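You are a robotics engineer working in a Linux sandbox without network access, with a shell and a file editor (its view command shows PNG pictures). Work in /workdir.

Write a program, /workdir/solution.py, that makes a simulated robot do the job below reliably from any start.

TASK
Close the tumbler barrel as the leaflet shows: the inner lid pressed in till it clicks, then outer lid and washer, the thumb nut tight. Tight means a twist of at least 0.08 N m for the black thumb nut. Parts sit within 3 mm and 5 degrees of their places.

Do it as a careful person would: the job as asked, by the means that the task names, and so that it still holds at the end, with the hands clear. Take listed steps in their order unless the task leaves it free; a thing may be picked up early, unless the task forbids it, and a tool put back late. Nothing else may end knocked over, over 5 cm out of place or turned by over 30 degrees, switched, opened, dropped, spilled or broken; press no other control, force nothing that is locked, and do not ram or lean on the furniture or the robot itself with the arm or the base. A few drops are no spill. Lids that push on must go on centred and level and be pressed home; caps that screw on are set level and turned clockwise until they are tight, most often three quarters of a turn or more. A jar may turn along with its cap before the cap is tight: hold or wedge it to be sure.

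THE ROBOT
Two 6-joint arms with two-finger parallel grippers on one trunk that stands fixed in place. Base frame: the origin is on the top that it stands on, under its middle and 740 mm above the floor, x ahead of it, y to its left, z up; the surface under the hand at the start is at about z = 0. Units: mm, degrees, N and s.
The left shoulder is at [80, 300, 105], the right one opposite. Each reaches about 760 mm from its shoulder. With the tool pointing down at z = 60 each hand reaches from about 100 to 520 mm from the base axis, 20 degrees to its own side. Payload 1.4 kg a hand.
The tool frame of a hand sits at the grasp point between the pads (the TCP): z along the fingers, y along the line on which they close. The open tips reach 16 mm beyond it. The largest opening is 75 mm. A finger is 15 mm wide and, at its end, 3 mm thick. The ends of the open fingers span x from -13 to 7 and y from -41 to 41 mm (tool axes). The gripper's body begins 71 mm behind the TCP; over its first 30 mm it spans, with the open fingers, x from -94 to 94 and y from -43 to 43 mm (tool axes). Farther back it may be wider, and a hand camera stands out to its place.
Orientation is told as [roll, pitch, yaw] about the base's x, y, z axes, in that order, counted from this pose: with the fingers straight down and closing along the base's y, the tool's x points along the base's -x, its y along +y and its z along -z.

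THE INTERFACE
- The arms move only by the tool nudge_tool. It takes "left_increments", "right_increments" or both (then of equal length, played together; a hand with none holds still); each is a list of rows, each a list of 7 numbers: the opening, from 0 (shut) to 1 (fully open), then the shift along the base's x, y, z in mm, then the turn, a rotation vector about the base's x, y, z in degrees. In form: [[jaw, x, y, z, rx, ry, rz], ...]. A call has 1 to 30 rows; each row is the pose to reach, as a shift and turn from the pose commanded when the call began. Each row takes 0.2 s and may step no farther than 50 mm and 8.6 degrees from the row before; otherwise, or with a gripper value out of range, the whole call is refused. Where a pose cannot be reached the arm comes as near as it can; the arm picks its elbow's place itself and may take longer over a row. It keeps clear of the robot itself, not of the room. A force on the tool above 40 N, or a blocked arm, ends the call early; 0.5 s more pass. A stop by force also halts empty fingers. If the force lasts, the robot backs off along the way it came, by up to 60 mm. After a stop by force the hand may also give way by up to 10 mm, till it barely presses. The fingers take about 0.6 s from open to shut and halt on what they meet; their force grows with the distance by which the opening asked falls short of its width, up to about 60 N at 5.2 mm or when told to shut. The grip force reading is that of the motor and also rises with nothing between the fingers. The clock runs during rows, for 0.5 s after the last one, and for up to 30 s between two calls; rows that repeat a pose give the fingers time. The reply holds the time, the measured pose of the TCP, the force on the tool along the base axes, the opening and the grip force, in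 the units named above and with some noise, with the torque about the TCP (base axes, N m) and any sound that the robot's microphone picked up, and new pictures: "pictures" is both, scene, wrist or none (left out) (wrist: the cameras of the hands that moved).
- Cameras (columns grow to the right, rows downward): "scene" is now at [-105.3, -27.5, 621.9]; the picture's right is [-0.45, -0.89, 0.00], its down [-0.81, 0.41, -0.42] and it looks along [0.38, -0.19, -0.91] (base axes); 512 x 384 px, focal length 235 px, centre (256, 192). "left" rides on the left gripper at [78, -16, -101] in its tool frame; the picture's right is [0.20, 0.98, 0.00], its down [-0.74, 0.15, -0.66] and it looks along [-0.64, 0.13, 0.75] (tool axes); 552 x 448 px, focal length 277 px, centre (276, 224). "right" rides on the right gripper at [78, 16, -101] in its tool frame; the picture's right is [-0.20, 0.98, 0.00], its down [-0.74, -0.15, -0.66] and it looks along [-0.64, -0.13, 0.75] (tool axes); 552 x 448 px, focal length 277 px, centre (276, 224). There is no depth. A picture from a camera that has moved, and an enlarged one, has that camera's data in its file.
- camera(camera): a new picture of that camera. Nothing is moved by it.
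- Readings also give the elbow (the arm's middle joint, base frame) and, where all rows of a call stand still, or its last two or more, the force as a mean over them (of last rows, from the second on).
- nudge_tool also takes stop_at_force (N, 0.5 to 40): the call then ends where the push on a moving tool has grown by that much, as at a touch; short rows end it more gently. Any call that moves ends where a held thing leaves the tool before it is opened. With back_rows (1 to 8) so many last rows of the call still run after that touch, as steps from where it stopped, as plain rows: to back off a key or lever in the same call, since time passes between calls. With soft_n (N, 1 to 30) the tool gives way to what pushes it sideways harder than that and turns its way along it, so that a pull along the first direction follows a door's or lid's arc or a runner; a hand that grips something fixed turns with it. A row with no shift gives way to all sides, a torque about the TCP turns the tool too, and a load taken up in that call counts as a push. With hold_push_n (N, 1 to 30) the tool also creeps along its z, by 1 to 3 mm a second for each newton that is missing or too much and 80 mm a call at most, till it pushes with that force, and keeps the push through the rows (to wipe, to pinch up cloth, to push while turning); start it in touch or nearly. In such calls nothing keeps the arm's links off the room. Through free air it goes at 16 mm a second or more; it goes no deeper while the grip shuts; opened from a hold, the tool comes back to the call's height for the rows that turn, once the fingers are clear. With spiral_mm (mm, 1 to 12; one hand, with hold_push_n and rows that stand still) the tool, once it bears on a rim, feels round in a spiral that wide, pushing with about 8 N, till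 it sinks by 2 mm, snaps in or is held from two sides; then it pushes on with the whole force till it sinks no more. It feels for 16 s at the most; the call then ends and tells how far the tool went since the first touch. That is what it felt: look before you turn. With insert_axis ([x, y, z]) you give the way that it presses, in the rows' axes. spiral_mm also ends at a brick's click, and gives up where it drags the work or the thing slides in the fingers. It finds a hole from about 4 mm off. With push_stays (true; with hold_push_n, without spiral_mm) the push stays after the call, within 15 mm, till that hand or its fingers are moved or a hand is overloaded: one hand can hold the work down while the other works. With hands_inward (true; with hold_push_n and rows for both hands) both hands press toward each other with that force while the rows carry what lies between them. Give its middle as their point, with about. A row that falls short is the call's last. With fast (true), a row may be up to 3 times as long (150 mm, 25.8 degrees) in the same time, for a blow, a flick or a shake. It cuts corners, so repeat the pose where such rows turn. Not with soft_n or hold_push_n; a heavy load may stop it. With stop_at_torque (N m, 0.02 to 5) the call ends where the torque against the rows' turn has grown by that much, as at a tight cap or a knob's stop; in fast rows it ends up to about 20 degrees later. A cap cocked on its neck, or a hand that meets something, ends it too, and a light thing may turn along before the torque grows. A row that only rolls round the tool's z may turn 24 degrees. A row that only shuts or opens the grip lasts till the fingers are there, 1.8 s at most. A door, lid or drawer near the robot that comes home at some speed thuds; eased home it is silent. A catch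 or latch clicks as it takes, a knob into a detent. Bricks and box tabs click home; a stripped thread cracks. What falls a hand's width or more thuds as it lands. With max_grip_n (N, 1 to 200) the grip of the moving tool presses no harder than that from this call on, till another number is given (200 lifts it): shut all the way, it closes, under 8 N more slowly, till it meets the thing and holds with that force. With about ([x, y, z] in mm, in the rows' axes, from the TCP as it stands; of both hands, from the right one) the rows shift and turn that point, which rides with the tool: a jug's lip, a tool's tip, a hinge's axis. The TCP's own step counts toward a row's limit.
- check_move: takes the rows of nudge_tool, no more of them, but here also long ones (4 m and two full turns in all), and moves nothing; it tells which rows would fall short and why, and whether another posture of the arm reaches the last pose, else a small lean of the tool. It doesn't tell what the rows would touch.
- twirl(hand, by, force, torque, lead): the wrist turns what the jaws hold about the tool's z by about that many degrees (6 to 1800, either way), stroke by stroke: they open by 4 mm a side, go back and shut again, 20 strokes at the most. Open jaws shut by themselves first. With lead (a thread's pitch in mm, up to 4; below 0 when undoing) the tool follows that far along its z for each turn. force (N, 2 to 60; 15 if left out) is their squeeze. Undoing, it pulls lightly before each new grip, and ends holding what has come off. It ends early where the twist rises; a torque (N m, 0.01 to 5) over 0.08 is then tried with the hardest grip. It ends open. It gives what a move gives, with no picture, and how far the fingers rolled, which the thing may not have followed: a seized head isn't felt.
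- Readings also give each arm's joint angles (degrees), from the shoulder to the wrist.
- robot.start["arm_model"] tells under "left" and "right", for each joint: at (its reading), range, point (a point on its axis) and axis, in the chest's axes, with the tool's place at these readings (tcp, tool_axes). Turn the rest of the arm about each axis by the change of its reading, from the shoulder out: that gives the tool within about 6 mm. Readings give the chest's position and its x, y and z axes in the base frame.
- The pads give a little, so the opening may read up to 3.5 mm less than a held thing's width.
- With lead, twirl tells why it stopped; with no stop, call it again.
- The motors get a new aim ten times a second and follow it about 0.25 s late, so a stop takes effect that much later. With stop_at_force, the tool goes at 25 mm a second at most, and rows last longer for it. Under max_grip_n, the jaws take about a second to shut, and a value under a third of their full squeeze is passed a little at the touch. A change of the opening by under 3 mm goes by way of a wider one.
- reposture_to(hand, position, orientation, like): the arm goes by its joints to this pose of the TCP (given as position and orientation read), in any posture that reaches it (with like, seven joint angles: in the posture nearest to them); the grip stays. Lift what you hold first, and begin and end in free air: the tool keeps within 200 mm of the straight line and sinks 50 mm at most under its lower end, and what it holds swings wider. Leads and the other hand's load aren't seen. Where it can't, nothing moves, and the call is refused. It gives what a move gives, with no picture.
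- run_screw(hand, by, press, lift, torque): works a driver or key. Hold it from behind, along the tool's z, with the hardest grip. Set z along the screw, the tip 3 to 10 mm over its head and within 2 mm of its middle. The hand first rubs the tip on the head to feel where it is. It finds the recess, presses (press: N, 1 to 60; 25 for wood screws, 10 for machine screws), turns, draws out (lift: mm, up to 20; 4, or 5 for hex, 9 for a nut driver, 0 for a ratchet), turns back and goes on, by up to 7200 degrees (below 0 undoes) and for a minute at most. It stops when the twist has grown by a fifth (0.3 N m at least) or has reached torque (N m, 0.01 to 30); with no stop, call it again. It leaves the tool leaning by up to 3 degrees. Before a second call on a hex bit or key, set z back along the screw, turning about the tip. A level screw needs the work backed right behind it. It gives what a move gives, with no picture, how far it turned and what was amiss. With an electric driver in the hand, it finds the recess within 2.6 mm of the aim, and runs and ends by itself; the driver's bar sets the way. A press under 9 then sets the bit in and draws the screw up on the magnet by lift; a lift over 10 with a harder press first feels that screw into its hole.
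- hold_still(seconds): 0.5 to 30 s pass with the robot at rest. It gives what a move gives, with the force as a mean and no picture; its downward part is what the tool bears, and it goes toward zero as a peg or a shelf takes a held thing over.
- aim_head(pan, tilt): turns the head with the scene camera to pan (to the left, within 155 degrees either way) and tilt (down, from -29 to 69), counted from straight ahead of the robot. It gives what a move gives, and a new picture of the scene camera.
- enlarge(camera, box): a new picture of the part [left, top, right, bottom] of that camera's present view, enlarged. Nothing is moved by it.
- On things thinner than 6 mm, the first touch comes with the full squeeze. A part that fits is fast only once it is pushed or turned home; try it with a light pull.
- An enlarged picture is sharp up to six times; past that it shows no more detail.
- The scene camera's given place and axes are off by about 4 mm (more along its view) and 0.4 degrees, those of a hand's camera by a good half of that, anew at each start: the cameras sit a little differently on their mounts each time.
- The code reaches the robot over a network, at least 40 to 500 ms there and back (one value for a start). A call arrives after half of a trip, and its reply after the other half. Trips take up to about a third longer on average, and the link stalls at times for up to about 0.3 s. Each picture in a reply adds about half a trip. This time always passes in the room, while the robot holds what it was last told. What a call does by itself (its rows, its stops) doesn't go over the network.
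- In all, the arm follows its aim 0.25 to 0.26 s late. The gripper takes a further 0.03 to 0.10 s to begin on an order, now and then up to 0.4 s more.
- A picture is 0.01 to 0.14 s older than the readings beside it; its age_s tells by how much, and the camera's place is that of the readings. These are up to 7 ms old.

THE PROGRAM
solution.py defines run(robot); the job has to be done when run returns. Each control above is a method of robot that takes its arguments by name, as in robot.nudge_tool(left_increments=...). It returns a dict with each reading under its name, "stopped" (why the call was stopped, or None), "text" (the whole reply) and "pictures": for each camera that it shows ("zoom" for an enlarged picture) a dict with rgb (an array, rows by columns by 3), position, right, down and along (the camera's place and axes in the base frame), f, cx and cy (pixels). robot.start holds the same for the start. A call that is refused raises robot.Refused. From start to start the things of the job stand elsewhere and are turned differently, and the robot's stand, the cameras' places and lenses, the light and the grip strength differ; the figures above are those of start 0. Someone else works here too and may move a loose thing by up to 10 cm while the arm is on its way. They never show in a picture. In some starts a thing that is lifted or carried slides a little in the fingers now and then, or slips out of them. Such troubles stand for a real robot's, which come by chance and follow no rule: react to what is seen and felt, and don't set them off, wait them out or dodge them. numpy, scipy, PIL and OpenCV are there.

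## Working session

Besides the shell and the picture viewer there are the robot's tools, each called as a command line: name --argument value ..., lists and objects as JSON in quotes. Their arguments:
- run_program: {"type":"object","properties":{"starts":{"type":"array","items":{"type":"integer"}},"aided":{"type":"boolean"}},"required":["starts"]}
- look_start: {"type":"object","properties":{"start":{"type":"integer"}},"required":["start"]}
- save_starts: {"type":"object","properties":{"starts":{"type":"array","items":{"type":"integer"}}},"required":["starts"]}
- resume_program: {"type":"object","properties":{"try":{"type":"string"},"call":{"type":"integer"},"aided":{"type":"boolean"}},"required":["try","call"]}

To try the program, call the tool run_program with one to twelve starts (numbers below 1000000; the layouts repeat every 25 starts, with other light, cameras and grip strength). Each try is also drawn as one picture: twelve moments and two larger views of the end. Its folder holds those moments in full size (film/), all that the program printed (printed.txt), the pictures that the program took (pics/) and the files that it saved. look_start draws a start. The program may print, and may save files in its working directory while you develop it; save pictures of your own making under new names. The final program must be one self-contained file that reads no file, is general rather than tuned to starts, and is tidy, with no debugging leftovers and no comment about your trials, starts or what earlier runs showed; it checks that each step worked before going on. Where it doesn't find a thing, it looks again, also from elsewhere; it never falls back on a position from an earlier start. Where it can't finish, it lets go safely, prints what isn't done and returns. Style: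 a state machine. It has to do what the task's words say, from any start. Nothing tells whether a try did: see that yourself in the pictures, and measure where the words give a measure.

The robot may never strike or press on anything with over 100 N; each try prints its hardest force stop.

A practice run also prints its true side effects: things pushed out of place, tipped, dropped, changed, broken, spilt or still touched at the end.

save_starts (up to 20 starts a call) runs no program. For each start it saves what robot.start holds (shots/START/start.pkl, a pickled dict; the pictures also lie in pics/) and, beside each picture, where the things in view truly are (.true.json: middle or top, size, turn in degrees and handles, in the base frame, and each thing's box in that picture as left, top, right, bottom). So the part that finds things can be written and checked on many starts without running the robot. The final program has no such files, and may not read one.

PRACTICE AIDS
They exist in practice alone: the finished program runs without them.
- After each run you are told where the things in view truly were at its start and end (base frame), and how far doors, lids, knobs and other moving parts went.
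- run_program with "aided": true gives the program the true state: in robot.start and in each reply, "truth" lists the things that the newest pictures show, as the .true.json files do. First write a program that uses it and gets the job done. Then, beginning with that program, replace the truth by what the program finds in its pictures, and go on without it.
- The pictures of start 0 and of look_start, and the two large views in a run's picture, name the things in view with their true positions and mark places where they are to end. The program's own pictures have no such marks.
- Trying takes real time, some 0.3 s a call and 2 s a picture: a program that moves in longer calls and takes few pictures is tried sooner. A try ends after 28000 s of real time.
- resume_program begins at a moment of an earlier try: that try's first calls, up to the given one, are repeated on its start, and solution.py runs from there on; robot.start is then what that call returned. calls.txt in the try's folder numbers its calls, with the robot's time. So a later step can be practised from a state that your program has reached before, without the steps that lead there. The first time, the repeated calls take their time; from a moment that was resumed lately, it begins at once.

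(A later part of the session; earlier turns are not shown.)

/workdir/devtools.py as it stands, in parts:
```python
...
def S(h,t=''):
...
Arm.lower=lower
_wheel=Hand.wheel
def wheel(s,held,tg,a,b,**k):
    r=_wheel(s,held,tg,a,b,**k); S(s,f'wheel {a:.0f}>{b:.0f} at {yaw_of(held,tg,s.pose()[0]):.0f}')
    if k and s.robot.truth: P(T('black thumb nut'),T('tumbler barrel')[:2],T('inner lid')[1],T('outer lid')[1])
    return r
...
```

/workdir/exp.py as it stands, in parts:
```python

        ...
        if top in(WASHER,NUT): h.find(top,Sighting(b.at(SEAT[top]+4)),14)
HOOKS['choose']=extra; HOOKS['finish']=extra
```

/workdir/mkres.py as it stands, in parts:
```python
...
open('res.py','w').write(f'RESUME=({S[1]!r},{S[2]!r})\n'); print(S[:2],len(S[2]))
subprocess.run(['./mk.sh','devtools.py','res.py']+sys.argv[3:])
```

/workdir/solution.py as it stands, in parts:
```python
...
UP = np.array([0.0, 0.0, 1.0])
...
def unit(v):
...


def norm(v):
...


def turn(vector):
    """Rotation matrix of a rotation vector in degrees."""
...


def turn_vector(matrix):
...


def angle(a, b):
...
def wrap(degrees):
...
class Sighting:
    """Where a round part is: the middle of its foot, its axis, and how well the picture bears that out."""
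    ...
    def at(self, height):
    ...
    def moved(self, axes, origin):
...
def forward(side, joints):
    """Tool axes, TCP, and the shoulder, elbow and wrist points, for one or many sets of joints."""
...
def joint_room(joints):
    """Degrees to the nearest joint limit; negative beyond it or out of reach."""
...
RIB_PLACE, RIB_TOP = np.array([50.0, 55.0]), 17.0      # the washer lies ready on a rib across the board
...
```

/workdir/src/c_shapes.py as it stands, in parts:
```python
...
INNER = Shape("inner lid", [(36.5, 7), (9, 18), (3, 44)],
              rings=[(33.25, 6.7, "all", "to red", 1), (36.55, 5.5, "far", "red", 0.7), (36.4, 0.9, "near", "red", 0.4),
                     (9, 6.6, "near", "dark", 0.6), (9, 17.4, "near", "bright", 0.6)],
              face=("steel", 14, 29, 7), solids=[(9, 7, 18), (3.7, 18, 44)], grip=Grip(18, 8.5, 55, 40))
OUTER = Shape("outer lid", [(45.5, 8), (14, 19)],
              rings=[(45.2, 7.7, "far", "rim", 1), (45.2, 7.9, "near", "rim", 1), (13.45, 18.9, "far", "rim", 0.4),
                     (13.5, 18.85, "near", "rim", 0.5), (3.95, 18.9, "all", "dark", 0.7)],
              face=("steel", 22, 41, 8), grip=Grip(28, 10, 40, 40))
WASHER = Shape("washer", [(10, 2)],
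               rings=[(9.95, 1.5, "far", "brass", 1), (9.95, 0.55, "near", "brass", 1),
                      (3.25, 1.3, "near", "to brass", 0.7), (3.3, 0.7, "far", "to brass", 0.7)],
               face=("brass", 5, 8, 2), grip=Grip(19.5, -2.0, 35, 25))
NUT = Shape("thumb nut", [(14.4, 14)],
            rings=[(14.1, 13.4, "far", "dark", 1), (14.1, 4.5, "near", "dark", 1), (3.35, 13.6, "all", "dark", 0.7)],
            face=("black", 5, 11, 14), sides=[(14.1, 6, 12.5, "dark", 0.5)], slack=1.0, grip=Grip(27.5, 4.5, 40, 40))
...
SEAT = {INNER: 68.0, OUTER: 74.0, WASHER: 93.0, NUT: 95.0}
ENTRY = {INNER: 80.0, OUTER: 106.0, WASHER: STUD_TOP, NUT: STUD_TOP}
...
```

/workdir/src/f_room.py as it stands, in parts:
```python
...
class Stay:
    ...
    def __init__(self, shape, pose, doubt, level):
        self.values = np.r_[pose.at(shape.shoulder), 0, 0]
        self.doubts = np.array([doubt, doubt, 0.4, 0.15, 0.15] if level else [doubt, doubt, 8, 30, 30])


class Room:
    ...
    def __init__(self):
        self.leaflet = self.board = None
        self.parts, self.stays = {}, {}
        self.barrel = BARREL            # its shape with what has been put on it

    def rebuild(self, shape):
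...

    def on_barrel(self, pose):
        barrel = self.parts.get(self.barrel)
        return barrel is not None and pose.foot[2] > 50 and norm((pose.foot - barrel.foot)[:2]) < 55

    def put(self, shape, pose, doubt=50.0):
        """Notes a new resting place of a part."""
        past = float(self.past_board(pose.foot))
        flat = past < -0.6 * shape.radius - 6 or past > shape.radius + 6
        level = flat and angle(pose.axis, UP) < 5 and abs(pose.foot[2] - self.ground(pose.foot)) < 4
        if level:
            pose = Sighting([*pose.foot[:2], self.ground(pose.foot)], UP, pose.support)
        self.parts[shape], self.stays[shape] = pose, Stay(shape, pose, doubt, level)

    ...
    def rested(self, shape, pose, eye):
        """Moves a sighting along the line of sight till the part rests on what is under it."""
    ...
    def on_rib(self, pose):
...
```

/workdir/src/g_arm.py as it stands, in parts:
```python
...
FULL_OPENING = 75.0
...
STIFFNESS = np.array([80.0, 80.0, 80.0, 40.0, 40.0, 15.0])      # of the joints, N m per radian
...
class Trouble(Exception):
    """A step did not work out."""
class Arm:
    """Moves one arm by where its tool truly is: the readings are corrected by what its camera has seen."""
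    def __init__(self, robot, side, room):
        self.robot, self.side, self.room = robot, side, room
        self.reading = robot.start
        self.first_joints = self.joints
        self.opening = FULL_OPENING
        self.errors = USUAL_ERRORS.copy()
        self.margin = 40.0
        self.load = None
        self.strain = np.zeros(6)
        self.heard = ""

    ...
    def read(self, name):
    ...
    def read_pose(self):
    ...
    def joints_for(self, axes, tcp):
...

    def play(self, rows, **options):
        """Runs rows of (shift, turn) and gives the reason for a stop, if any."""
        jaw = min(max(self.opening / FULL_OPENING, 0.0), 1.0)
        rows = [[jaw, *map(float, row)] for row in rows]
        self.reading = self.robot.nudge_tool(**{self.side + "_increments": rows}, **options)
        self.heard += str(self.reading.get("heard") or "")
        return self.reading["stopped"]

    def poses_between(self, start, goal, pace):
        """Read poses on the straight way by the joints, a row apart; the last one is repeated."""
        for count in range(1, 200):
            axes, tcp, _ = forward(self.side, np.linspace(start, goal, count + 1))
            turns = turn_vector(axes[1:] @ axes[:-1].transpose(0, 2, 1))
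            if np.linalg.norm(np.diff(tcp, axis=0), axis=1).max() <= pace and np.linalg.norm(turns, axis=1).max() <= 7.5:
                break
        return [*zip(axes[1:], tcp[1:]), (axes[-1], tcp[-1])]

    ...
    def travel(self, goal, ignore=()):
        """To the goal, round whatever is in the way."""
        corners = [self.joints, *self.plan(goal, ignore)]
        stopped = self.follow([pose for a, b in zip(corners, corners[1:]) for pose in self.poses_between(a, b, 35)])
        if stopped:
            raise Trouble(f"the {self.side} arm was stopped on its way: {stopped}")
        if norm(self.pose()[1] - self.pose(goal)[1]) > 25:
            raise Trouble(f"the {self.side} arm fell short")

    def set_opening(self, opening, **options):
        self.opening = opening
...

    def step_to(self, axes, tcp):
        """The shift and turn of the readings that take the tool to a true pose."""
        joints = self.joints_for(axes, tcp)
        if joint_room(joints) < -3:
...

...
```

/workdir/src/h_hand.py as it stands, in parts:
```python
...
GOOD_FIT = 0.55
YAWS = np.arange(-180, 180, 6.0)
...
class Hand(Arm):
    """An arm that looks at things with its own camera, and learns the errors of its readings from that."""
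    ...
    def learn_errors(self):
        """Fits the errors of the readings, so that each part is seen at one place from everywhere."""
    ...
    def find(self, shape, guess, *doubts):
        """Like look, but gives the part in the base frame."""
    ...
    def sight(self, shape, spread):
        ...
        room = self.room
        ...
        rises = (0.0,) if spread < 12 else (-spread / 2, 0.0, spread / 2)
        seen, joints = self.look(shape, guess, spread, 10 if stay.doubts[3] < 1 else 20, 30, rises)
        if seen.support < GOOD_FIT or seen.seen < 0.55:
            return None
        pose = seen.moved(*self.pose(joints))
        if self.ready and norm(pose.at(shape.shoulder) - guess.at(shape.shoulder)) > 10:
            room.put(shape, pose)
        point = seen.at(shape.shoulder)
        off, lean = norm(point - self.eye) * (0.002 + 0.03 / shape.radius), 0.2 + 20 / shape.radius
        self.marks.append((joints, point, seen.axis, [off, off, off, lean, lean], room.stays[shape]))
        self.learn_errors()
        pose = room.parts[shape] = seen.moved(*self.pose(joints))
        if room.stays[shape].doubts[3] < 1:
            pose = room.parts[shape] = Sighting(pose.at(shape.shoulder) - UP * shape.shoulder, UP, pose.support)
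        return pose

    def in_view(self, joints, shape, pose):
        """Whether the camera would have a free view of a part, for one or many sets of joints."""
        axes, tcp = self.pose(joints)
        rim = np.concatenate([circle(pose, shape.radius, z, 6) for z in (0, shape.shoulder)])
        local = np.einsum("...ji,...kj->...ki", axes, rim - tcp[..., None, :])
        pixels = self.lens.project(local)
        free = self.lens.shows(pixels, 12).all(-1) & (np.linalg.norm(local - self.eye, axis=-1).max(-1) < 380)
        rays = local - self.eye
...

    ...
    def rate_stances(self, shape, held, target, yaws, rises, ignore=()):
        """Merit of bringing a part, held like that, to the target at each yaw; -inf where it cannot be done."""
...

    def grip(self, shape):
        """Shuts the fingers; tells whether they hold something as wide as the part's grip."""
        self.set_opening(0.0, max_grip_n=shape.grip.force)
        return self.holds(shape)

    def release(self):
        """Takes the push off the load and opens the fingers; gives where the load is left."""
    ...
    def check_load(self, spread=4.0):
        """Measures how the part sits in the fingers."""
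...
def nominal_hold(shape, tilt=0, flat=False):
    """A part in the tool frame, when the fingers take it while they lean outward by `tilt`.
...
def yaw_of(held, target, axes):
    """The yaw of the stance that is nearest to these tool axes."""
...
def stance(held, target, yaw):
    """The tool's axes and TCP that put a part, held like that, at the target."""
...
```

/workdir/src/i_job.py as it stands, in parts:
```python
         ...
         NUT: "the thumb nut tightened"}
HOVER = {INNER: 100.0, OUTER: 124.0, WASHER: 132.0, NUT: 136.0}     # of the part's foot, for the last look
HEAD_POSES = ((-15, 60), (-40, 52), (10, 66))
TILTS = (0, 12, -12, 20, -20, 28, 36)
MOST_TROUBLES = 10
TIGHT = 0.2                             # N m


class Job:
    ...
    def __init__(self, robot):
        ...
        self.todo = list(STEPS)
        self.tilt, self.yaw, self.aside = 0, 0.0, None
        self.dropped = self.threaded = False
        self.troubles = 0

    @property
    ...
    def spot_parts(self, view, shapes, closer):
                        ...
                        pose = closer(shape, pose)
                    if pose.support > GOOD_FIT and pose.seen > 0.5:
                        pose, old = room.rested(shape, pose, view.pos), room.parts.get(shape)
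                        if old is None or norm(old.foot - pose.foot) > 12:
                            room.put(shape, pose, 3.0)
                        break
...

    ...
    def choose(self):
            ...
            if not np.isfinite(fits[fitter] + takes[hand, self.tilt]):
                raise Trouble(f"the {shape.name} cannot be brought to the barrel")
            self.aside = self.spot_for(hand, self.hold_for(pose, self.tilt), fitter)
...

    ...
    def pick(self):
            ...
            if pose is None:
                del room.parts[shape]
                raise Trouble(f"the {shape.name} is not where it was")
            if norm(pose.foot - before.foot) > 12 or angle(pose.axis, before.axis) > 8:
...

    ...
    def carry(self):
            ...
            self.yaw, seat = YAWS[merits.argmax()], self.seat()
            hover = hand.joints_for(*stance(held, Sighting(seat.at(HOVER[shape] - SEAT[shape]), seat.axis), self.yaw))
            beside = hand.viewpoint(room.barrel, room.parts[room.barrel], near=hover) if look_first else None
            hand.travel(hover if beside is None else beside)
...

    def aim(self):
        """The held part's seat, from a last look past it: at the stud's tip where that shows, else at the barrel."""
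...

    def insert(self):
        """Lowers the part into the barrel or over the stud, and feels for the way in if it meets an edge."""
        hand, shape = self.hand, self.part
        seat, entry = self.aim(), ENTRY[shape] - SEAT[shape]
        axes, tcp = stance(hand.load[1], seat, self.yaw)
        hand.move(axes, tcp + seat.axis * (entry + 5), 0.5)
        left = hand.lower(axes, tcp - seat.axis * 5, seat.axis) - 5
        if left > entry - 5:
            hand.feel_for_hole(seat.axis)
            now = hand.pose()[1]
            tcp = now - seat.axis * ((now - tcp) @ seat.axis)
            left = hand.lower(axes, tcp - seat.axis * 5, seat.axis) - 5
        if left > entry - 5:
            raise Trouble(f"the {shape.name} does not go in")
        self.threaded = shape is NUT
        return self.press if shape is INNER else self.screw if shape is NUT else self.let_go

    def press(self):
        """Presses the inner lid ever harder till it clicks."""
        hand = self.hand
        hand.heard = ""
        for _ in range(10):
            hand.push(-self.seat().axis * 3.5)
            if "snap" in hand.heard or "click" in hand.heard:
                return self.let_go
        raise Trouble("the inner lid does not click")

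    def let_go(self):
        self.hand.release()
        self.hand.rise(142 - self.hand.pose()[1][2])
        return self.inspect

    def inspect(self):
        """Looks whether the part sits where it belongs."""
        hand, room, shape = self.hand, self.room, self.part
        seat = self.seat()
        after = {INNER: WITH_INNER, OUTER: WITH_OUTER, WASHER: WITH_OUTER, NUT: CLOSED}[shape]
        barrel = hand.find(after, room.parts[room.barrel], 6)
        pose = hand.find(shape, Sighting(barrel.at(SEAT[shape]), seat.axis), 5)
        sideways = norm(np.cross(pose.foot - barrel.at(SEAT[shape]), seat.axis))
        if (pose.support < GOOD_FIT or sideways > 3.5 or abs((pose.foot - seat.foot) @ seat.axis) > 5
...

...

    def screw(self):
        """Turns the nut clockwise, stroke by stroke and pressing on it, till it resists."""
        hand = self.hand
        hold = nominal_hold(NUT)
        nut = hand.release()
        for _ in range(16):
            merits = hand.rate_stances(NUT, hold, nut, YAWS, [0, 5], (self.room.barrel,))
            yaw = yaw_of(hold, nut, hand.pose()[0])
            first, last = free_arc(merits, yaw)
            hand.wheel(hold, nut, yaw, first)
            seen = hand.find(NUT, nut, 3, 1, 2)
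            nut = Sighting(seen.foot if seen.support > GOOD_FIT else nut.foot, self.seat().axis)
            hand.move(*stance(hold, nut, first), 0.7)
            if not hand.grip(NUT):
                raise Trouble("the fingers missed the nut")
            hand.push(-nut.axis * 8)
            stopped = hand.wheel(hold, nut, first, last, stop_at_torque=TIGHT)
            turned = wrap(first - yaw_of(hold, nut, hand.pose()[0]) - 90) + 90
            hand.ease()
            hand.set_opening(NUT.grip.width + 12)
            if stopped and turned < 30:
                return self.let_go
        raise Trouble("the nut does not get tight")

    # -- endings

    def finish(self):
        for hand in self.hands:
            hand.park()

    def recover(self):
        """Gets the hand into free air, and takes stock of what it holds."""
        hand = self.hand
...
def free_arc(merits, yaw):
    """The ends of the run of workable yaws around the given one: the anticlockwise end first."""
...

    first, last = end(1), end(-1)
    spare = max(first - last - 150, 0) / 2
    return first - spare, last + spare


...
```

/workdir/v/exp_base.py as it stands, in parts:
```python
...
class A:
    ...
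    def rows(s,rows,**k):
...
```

```bash
cd /workdir && python3 - <<'EOF'
def sub(f,a,b,n=1):
    s=open(f).read(); assert a in s,(f,a); open(f,'w').write(s.replace(a,b) if n==0 else s.replace(a,b,n))
def between(f,a,b,new):
    s=open(f).read(); i=s.index(a); j=s.index(b,i) if b else len(s); open(f,'w').write(s[:i]+new+s[j:])
sub('src/c_shapes.py','(9.95, 1.5, "far", "brass", 1), (9.95, 0.55,','(10, 1.5, "far", "brass", 1), (10, 0.55,')
sub('src/c_shapes.py','face=("brass", 5, 8, 2), grip','face=("brass", 5, 8, 2), solids=[], grip') if 0 else None
f='src/g_arm.py'
sub(f,'''        self.strain = np.zeros(6)
''','''        self.aim = self.read_pose       # the command, counted from the last reading in free air
''')
between(f,'    def play(','    def poses_between','''    def play(self, rows, **options):
        """Runs rows of (shift, turn) and gives the reason for a stop, if any."""
        jaw = min(max(self.opening / FULL_OPENING, 0.0), 1.0)
        increments = [[jaw, *map(float, row)] for row in rows]
        self.reading = self.robot.nudge_tool(**{self.side + "_increments": increments}, **options)
        self.heard += str(self.reading.get("heard") or "")
        stopped = self.reading["stopped"]
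        self.aim = self.read_pose if stopped else (turn(rows[-1][3:]) @ self.aim[0], self.aim[1] + rows[-1][:3])
        return stopped

''')
sub(f,'''            raise Trouble(f"the {self.side} arm fell short")
''','''            raise Trouble(f"the {self.side} arm fell short")
        self.aim = self.read_pose
''')
between(f,'    def step_to(',None,'''    def steps_to(self, joints, start):
        """The shift and turn from a read pose to one or many sets of joints."""
        if np.min(joint_room(joints)) < -3:
            raise Trouble(f"the {self.side} arm does not reach that far")
        axes, tcp, _ = forward(self.side, joints)
        return np.concatenate([tcp - start[1], turn_vector(axes @ start[0].T)], -1)

    def step_to(self, axes, tcp):
        """The shift and turn of the readings that take the tool to a true pose."""
        return self.steps_to(self.joints_for(axes, tcp), self.read_pose)

    def nudge(self, step, pace=12.0):
        """Changes the command by a short step, in a straight line."""
        count = int(max(norm(step[:3]) / pace, norm(step[3:]) / 5)) + 1
        stopped = self.play([step * min(k / count, 1) for k in range(1, min(count + 2, 31))])
        if stopped:
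            raise Trouble(f"the {self.side} arm was stopped: {stopped}")

    def move(self, axes, tcp, tolerance=1.5):
        """In a straight line through free air to a true pose, correcting for friction till it is met."""
        for attempt in range(9):
            step = self.step_to(axes, tcp)
            if attempt and norm(step[:3]) < tolerance and norm(step[3:]) < max(tolerance, 0.6):
                break
            if attempt > 2 and norm(step[:3]) > 4 + tolerance:
                break
            self.nudge(step * (0.8 if attempt else 1))
        if norm(self.pose()[1] - tcp) > 3 + tolerance:
            raise Trouble(f"the {self.side} arm was held up")
        self.aim = self.read_pose

    def rise(self, height, up=UP):
        """Straight up by about that much, or as far as the arm reaches."""
        axes, tcp = self.pose()
        heights = np.linspace(0, max(height, 0), 13)
        within = joint_room(self.joints_for(axes[None].repeat(13, 0), tcp + np.outer(heights, up))) > -1
        self.move(axes, tcp + up * heights[max(np.r_[within, False].argmin() - 1, 0)], 3)

    def lower(self, axes, tcp, up, stride=2.5):
        """Step by step down the line through `tcp` along `up`, till there or till the tool bears on something.
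        Gives the height that is left."""
        stalled = False
        for count in range(40):
            now_axes, before = self.pose()
            height = (before - tcp) @ up
            if height < 0.3:
                break
            down = stride if stalled else min(stride, height + 0.2)
            step = self.step_to(now_axes, before - up * down)
            self.nudge(step if stalled else step + 0.7 * self.step_to(axes, tcp + up * height))
            stalled = (before - self.pose()[1]) @ up < 0.4 * down
            if not stalled:
                self.aim = self.read_pose
            elif norm(self.aim[1] - self.read_pose[1]) > (3.5 if count > 2 else 6):
                break
        return float((self.pose()[1] - tcp) @ up)

    def leading(self, joints, force):
        """The joints to command so that the soft arm, held at these joints, pushes with this force."""
        shifts = self.pose(joints[..., None, :] + 0.01 * np.eye(6))[1] - self.pose(joints)[1][..., None, :]
        return joints + np.degrees(shifts / np.radians(0.01) / 1000 @ force / STIFFNESS)

    def push(self, force, line=None):
        """Bears with this force on what the tool touches, keeping to a line (tool axes, a point) if one is given."""
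        joints = self.joints
        if line is not None:
            way = unit(force)
            joints = self.joints_for(line[0], line[1] + way * ((self.pose()[1] - line[1]) @ way))
        self.nudge(self.steps_to(self.leading(joints, force), self.aim), 4.0)

    def sink(self, axes, tcp, up, force):
        """Pushes down the line through `tcp` till the tool goes no farther. Gives the height that is left."""
        for _ in range(12):
            before = self.pose()[1]
            self.push(-up * force, (axes, tcp))
            if (before - self.pose()[1]) @ up < 0.6 or (self.pose()[1] - tcp) @ up < -8:
                break
        return float((self.pose()[1] - tcp) @ up)

    def ease(self):
        """Takes all push away."""
        if norm(self.aim[1] - self.read_pose[1]) > 1:
            self.push(np.zeros(3))
''')
f='src/h_hand.py'
between(f,'    def wheel(','    def grip(','''    def wheel(self, held, target, start, end, pace=8.0, force=0.0, **options):
        """Turns the tool about a part's axis from one yaw to another, pushing down the axis all the way."""
        yaws = np.r_[np.linspace(start, end, int(abs(end - start) / pace) + 2)[1:], end]
        joints = self.leading(self.joints_for(*stance(held, target, yaws)), -target.axis * force)
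        return self.play(self.steps_to(joints, self.aim), **options)

''')
sub(f,'''    def grip(self, shape):''','''    def grip(self, shape, force=None):''')
sub(f,'max_grip_n=shape.grip.force','max_grip_n=force or shape.grip.force')
between(f,'        pose = seen.moved(*self.pose(joints))\n        if self.ready','    def in_view','''        pose = seen.moved(*self.pose(joints))
        if shape is WASHER:
            if stay.level:
                line = pose.at(1) - Sighting(self.eye).moved(*self.pose(joints)).foot
                pose = Sighting(pose.at(1) - UP + line * (guess.foot[2] + 1 - pose.at(1)[2]) / line[2], UP, pose.support)
            room.parts[shape] = pose
            return pose
        if self.ready and norm(pose.at(shape.shoulder) - guess.at(shape.shoulder)) > 10:
            room.put(shape, pose)
        point = seen.at(shape.shoulder)
        off, lean = norm(point - self.eye) * (0.002 + 0.03 / shape.radius), 0.2 + 20 / shape.radius
        self.marks.append((joints, point, seen.axis, [off, off, off, lean, lean], room.stays[shape]))
        self.learn_errors()
        pose = room.parts[shape] = seen.moved(*self.pose(joints))
        if room.stays[shape].level and angle(pose.axis, UP) < 4:
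            pose = room.parts[shape] = Sighting(pose.at(shape.shoulder) - UP * shape.shoulder, UP, pose.support)
        return pose

''')
sub(f,'10 if stay.doubts[3] < 1 else 20','10 if stay.level or shape is WASHER else 20')
f='src/f_room.py'
sub(f,'''        self.values = np.r_''','''        self.level = level
        self.values = np.r_''')
between(f,'        level = flat and','        self.parts[shape], self.stays[shape] = pose, Stay','''        on_rib = shape is WASHER and self.on_rib(pose)
        ground = RIB_TOP if on_rib else self.ground(pose.foot)
        level = on_rib or flat and angle(pose.axis, UP) < (25 if shape is WASHER else 5) and abs(pose.foot[2] - ground) < 6
        if level:
            pose = Sighting([*pose.at(shape.shoulder / 2)[:2], ground], UP, pose.support)
''')
sub(f,'''        self.parts, self.stays = {}, {}
''','''        self.parts, self.stays = {}, {}
        self.misses = []                # places where a part was taken to be, and was not
''')
sub(f,'''    def on_barrel(''','''    def forget(self, shape):
        self.misses.append((shape, self.parts.pop(shape).foot))

    def often_missed(self, shape, pose):
        return sum(missed is shape and norm(foot - pose.foot) < 15 for missed, foot in self.misses) > 1

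    def on_barrel(''')

f='src/i_job.py'
sub(f,'''HOVER = {INNER: 100.0, OUTER: 124.0, WASHER: 132.0, NUT: 136.0}     # of the part's foot, for the last look
''','''HOVER = {INNER: 100.0, OUTER: 124.0, WASHER: 128.0, NUT: 126.0}     # of the part's foot, for the last look
TRIES = ((0, 0), (1.6, 0), (-1.6, 0), (0, 1.6), (0, -1.6))          # where to feel for the way in, tool x and y
''')
sub(f,'MOST_TROUBLES = 10\nTIGHT = 0.2                             # N m\n','MOST_TROUBLES = 8                       # in one step\nTIGHT = 0.14                            # N m\nNUT_PUSH, NUT_GRIP = 8.0, 20.0\n')
sub(f,'''                    if pose.support > GOOD_FIT and pose.seen > 0.5:
                        pose, old = room.rested(shape, pose, view.pos), room.parts.get(shape)
''','''                    pose, old = room.rested(shape, pose, view.pos), room.parts.get(shape)
                    if pose.support > GOOD_FIT and pose.seen > 0.5 and not room.often_missed(shape, pose):
''')
sub(f,'''                raise Trouble(f"the {shape.name} cannot be brought''','''                self.room.forget(shape)
                raise Trouble(f"the {shape.name} cannot be brought''')
sub(f,'''                del room.parts[shape]
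                raise Trouble(f"the {shape.name} is not''','''                room.forget(shape)
                raise Trouble(f"the {shape.name} is not''')
sub(f,'''            hover = hand.joints_for(*stance(held, Sighting(seat.at(HOVER[shape] - SEAT[shape]), seat.axis), self.yaw))
''','''            axes, tcp = stance(held, Sighting(seat.at(HOVER[shape] - SEAT[shape]), seat.axis), self.yaw)
            hover = hand.joints_for(axes, tcp - axes[:, 0] * (12 if shape in (WASHER, NUT) else 0))
''')
between(f,'    def insert(','    def inspect(','''    def insert(self):
        """Lowers the part into the barrel or over the stud. If it meets an edge, it is lifted and tried a bit aside."""
        hand, shape = self.hand, self.part
        seat, entry = self.aim(), ENTRY[shape] - SEAT[shape]
        up, hand.heard = seat.axis, hand.heard if shape is not INNER else ""
        for aside in TRIES:
            axes, tcp = stance(hand.load[1], seat, self.yaw)
            tcp = tcp + axes[:, :2] @ aside
            if norm(np.cross(hand.pose()[1] - tcp, up)) > 6:
                hand.move(axes, tcp + up * (HOVER[shape] - SEAT[shape] - 3), 2)
            hand.move(axes, tcp + up * (entry + 4), 0.5)
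            hand.lower(axes, tcp + up * (entry - 8), up)
            hand.sink(axes, tcp, up, 9 if shape is INNER else 5.5)
            left = (hand.check_load().moved(*hand.pose()).foot - seat.foot) @ up
            if left < entry - 5 or shape is INNER and "snap" in hand.heard:
                self.line = axes, tcp
                return self.press if shape is INNER else self.screw if shape is NUT else self.let_go
            hand.ease()
            hand.rise(entry + 5 - left, up)
        raise Trouble(f"the {shape.name} does not go in")

    def snap_in(self):
        """Presses ever harder on the inner lid, or on its stud, till it clicks."""
        hand, up = self.hand, self.seat().axis
        for force in range(11, 36, 3):
            if hand.heard.rfind("snap") > hand.heard.rfind("pop"):
                break
            hand.push(-up * force, self.line)
        return hand.heard.rfind("snap") > hand.heard.rfind("pop")

    def press(self):
        if not self.snap_in():
            self.hand.release()
            self.dropped = True
            raise Trouble("the inner lid does not click")
        return self.let_go

    def let_go(self):
        if self.hand.load is not None:
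            self.hand.release()
        self.hand.rise(142 - self.hand.pose()[1][2])
        return self.inspect

''')
sub(f,'''        self.threaded = False
        return self.proceed if self.todo else self.finish
''','''        self.threaded, self.troubles = False, 0
        return self.finish if not self.todo else self.choose if self.part in room.parts else self.survey
''')
sub(f,'self.tilt, self.yaw, self.aside = 0, 0.0, None','self.tilt, self.yaw, self.aside, self.line = 0, 0.0, None, None')
between(f,'    def screw(','    # -- endings','''    def screw(self):
        """Turns the nut clockwise, stroke by stroke and pressing on it, till it resists twice in a row."""
        hand, hold, up = self.hand, nominal_hold(NUT), self.seat().axis
        nut = Sighting(hand.release().foot, up)
        self.threaded, resisted = True, False
        for _ in range(30):
            yaw = yaw_of(hold, nut, hand.pose()[0])
            first, last = free_arc(hand.rate_stances(NUT, hold, nut, YAWS, [0, 5], (self.room.barrel,)), yaw)
            if resisted:
                first = min(first, max(yaw, last + 50))
                last = first - 50
            hand.wheel(hold, nut, yaw, first)
            seen = hand.find(NUT, nut, 3, 1, 3)
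            nut = Sighting(seen.at(9) - up * 9 if seen.support > GOOD_FIT else nut.foot, up)
            self.line = stance(hold, nut, first)
            hand.move(*self.line, 0.6)
            if not hand.grip(NUT, NUT_GRIP):
                raise Trouble("the fingers missed the nut")
            if hand.heard.rfind("pop") > hand.heard.rfind("snap"):
                hand.grip(NUT)
                self.snap_in()
            hand.push(-up * NUT_PUSH, self.line)
            stopped = hand.wheel(hold, nut, first, last, 2.0 if resisted else 8.0, NUT_PUSH, stop_at_torque=TIGHT)
            turned = wrap(first - yaw_of(hold, nut, hand.pose()[0]) - 90) + 90
            hand.ease()
            hand.set_opening(NUT.grip.width + 12)
            if stopped and resisted and turned < 25:
                return self.let_go
            resisted = bool(stopped)
        raise Trouble("the nut does not get tight")

''')
sub(f,'spare = max(first - last - 150, 0) / 2','spare = max(first - last - 180, 0) / 2')
sub('exp.py',"HOOKS['choose']=extra; HOOKS['finish']=extra","")
f='devtools.py'
sub(f,'''def wheel(s,held,tg,a,b,**k):
    r=_wheel(s,held,tg,a,b,**k);''','''def wheel(s,held,tg,a,b,*c,**k):
    r=_wheel(s,held,tg,a,b,*c,**k);''')
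sub(f,'''_wheel=Hand.wheel''','''_sink=Arm.sink
def sink(s,*a,**k):
    r=_sink(s,*a,**k); S(s,f'sunk, left {r:.1f}'); return r
Arm.sink=sink
_wheel=Hand.wheel''')
EOF
./mk.sh devtools.py; python3 -c "
import ast;ast.parse(open('solution.py').read())"; grep -n "strain" solution.py
```

```text
(no output)
```

run_program --starts '[3,9,11,20,21,13]' --aided true

```text
start 3: the program ran to its end; ended at 1086 s after 758 calls; force stops 0; side effects: none; picture: runs/014_start3/film.png
truly, at the start (base frame, mm): tumbler barrel middle [126.0, -47.0, 40.0], turned -113.0 degrees; outer lid middle [297.0, -297.0, 19.0], turned -64.0 degrees; brass washer middle [227.0, -254.0, 18.0], turned 123.0 degrees; inner lid middle [284.0, -166.0, 31.0], turned 135.0 degrees; black thumb nut middle [432.0, -414.0, 7.0], turned -79.0 degrees; lid board middle [300.0, -266.0, 9.0], turned -57.0 degrees; tumbler barrel leaflet middle [386.0, 11.0, 133.0], turned -51.0 degrees; purple display cloth middle [769.0, -435.0, 16.0], its own corners [[742.0, -444.0, 1.0], [823.0, -519.0, 1.0], [773.0, -512.0, 3.0], [800.0, -359.0, 1.0]], 31% lying open; yellow dusting cloth middle [654.0, -635.0, 21.0], its own corners [[682.0, -577.0, 1.0], [717.0, -674.0, 1.0], [644.0, -680.0, 1.0], [579.0, -561.0, 1.0]], 22% lying open
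truly, at the end (base frame, mm): tumbler barrel middle [125.0, -45.0, 40.0], turned -115.0 degrees; outer lid middle [125.0, -46.0, 84.0], turned 20.0 degrees; brass washer middle [125.0, -45.0, 94.0], turned 170.0 degrees; inner lid middle [125.0, -45.0, 90.0], turned -174.0 degrees; black thumb nut middle [125.0, -45.0, 102.0], turned 19.0 degrees; lid board middle [300.0, -266.0, 9.0], turned -57.0 degrees; tumbler barrel leaflet middle [386.0, 11.0, 133.0], turned -51.0 degrees
Trouble: the washer cannot be brought to the barrel
Trouble: the washer is not where it was
Trouble: the washer is not where it was
Trouble: the washer is not where it was
Trouble: the fingers missed the washer
The barrel is closed.

start 9: the program ran to its end; ended at 728 s after 391 calls; force stops 0; side effects: none; picture: runs/014_start9/film.png
truly, at the start (base frame, mm): tumbler barrel middle [183.0, -90.0, 40.0], turned 154.0 degrees; outer lid middle [326.0, -329.0, 19.0], turned -129.0 degrees; inner lid middle [320.0, -169.0, 31.0], turned 133.0 degrees; black thumb nut middle [304.0, -431.0, 16.0], turned -79.0 degrees; lid board middle [306.0, -295.0, 9.0], turned -46.0 degrees; tumbler barrel leaflet middle [370.0, 7.0, 133.0], turned -48.0 degrees; purple display cloth middle [769.0, -435.0, 16.0], its own corners [[742.0, -444.0, 1.0], [823.0, -519.0, 1.0], [773.0, -512.0, 3.0], [800.0, -359.0, 1.0]], 31% lying open; yellow dusting cloth middle [654.0, -635.0, 21.0], its own corners [[682.0, -577.0, 1.0], [717.0, -674.0, 1.0], [644.0, -680.0, 1.0], [579.0, -561.0, 1.0]], 22% lying open
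truly, at the end (base frame, mm): tumbler barrel middle [182.0, -92.0, 40.0], turned 154.0 degrees; outer lid middle [182.0, -92.0, 84.0], turned -78.0 degrees; inner lid middle [182.0, -92.0, 90.0], turned -148.0 degrees; black thumb nut middle [182.0, -92.0, 102.0], turned 23.0 degrees; lid board middle [306.0, -295.0, 9.0], turned -46.0 degrees; tumbler barrel leaflet middle [370.0, 7.0, 133.0], turned -48.0 degrees
Trouble: the outer lid is not where it was
Trouble: the washer cannot be brought to the barrel
The barrel is closed.

start 11: the program ran to its end; ended at 597 s after 383 calls; force stops 0; side effects: none; picture: runs/014_start11/film.png
truly, at the start (base frame, mm): tumbler barrel middle [124.0, -107.0, 40.0], turned -42.0 degrees; outer lid middle [405.0, -278.0, 19.0], turned -41.0 degrees; inner lid middle [257.0, -188.0, 31.0], turned 141.0 degrees; black thumb nut middle [335.0, -387.0, 16.0], turned 20.0 degrees; lid board middle [311.0, -310.0, 9.0], turned -30.0 degrees; tumbler barrel leaflet middle [400.0, 14.0, 133.0], turned -42.0 degrees; purple display cloth middle [769.0, -435.0, 16.0], its own corners [[742.0, -444.0, 1.0], [823.0, -519.0, 1.0], [773.0, -512.0, 3.0], [800.0, -359.0, 1.0]], 31% lying open; yellow dusting cloth middle [654.0, -635.0, 21.0], its own corners [[682.0, -577.0, 1.0], [717.0, -674.0, 1.0], [644.0, -680.0, 1.0], [579.0, -561.0, 1.0]], 22% lying open
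truly, at the end (base frame, mm): tumbler barrel middle [122.0, -110.0, 40.0], turned -42.0 degrees; outer lid middle [123.0, -110.0, 84.0], turned 24.0 degrees; inner lid middle [122.0, -110.0, 90.0], turned -178.0 degrees; black thumb nut middle [122.0, -110.0, 102.0], turned 102.0 degrees; lid board middle [311.0, -310.0, 9.0], turned -30.0 degrees; tumbler barrel leaflet middle [400.0, 14.0, 133.0], turned -42.0 degrees
Trouble: the washer cannot be brought to the barrel
Trouble: the washer cannot be brought to the barrel
The barrel is closed.

start 20: the program ran to its end; ended at 272 s after 219 calls; force stops 0; side effects: none; picture: runs/014_start20/film.png
truly, at the start (base frame, mm): tumbler barrel middle [194.0, 238.0, 40.0], turned 19.0 degrees; outer lid middle [185.0, -139.0, 19.0], turned 169.0 degrees; brass washer middle [122.0, -33.0, 18.0], turned 95.0 degrees; inner lid middle [216.0, 29.0, 31.0], turned 39.0 degrees; black thumb nut middle [71.0, 89.0, 7.0], turned -74.0 degrees; purple display cloth middle [386.0, -501.0, 16.0], its own corners [[361.0, -488.0, 1.0], [365.0, -599.0, 1.0], [334.0, -558.0, 3.0], [462.0, -469.0, 1.0]], 31% lying open; tumbler barrel leaflet middle [444.0, 85.0, 133.0], turned -91.0 degrees; lid board middle [181.0, -79.0, 9.0], turned -85.0 degrees; yellow dusting cloth middle [163.0, -562.0, 21.0], its own corners [[224.0, -541.0, 1.0], [181.0, -633.0, 1.0], [125.0, -586.0, 1.0], [163.0, -456.0, 1.0]], 22% lying open
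truly, at the end (base frame, mm): tumbler barrel middle [194.0, 238.0, 40.0], turned 18.0 degrees; outer lid middle [193.0, 237.0, 84.0], turned -28.0 degrees; brass washer middle [122.0, -33.0, 18.0], turned 95.0 degrees; black thumb nut middle [71.0, 89.0, 7.0], turned -74.0 degrees; purple display cloth middle [386.0, -501.0, 16.0], its own corners [[361.0, -488.0, 1.0], [365.0, -599.0, 1.0], [334.0, -558.0, 3.0], [462.0, -469.0, 1.0]], 31% lying open; tumbler barrel leaflet middle [444.0, 85.0, 133.0], turned -91.0 degrees; yellow dusting cloth middle [163.0, -562.0, 21.0], its own corners [[224.0, -541.0, 1.0], [181.0, -633.0, 1.0], [125.0, -586.0, 1.0], [163.0, -456.0, 1.0]], 22% lying open; lid board middle [181.0, -79.0, 9.0], turned -85.0 degrees
Trouble: the washer cannot be brought to the barrel
Trouble: the washer cannot be brought to the barrel
Trouble: there is no place to set the washer down
Trouble: there is no place to set the washer down
Trouble: the washer cannot be brought to the barrel
Trouble: the right hand's camera does not find the parts
Trouble: the right hand's camera does not find the parts
Trouble: the right hand's camera does not find the parts
Not done: the washer put on, the thumb nut tightened

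start 21: the program ran to its end; ended at 739 s after 457 calls; force stops 0; side effects: none; picture: runs/014_start21/film.png
truly, at the start (base frame, mm): tumbler barrel middle [245.0, -227.0, 40.0], turned -165.0 degrees; outer lid middle [568.0, -103.0, 19.0], turned -14.0 degrees; brass washer middle [414.0, -198.0, 18.0], turned 175.0 degrees; inner lid middle [358.0, -128.0, 31.0], turned -9.0 degrees; black thumb nut middle [480.0, -289.0, 7.0], turned -130.0 degrees; lid board middle [469.0, -147.0, 9.0], turned -5.0 degrees; tumbler barrel leaflet middle [319.0, 96.0, 133.0], turned 2.0 degrees
truly, at the end (base frame, mm): tumbler barrel middle [241.0, -226.0, 40.0], turned 179.0 degrees; outer lid middle [241.0, -226.0, 84.0], turned -38.0 degrees; inner lid middle [241.0, -226.0, 90.0], turned -42.0 degrees; black thumb nut middle [241.0, -226.0, 102.0], turned -83.0 degrees; tumbler barrel leaflet middle [319.0, 96.0, 133.0], turned 2.0 degrees; lid board middle [469.0, -147.0, 9.0], turned -5.0 degrees
The barrel is closed.

start 13: the program ran to its end; ended at 712 s after 419 calls; force stops 0; side effects: none; picture: runs/014_start13/film.png
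truly, at the start (base frame, mm): tumbler barrel middle [9.0, -151.0, 40.0], turned 121.0 degrees; outer lid middle [337.0, -244.0, 19.0], turned -123.0 degrees; inner lid middle [231.0, -132.0, 31.0], turned 94.0 degrees; black thumb nut middle [63.0, 54.0, 7.0], turned 65.0 degrees; lid board middle [264.0, -224.0, 9.0], turned -33.0 degrees; tumbler barrel leaflet middle [338.0, 63.0, 133.0], turned -50.0 degrees; purple display cloth middle [698.0, -364.0, 16.0], its own corners [[671.0, -373.0, 1.0], [752.0, -449.0, 1.0], [702.0, -441.0, 3.0], [729.0, -288.0, 1.0]], 31% lying open; yellow dusting cloth middle [584.0, -564.0, 21.0], its own corners [[612.0, -506.0, 1.0], [646.0, -603.0, 1.0], [573.0, -609.0, 1.0], [508.0, -490.0, 1.0]], 22% lying open
truly, at the end (base frame, mm): tumbler barrel middle [60.0, -105.0, 40.0], turned 123.0 degrees; outer lid middle [59.0, -106.0, 84.0], turned -54.0 degrees; inner lid middle [60.0, -105.0, 90.0], turned 117.0 degrees; black thumb nut middle [60.0, -105.0, 102.0], turned 28.0 degrees; lid board middle [264.0, -224.0, 9.0], turned -33.0 degrees; tumbler barrel leaflet middle [338.0, 63.0, 133.0], turned -50.0 degrees
Trouble: the barrel is not where it was
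Trouble: the washer cannot be brought to the barrel
Trouble: the washer cannot be brought to the barrel
The barrel is closed.
```

```bash
cd /workdir; ls; wc -l src/*.py; ls runs | tail -30
```

```text
cal2.py
cal3.pkl
cal3.py
calib.py
dev.py
devtools.py
exp.py
lag.py
mk.sh
mkres.py
mont.py
pics
rings.json
runs
shots
show.py
show2.py
solution.py
src
src_old1
start0
t1.py
t10.py
t11.py
t12.py
t13.py
t14.py
t14b.py
t15.py
t2.py
t3.py
t4.py
t5.py
t6.py
t7.py
t8.py
t9.py
unw.py
v
vc.py
vg.py
vl.py
   47 src/a_head.py
  308 src/b_vision.py
   43 src/c_shapes.py
   67 src/d_kin.py
  106 src/e_scene.py
  144 src/f_room.py
  262 src/g_arm.py
  287 src/h_hand.py
  424 src/i_job.py
 1688 total
007_start3
008_start4
009_start0
009_start1
009_start10
009_start13
009_start16
009_start19
009_start2
009_start22
009_start23
009_start4
009_start5
009_start6
010_start14
010_start3
011_start14
011_start3
012_start3
013_start11
013_start20
013_start21
013_start3
013_start9
014_start11
014_start13
014_start20
014_start21
014_start3
014_start9
```

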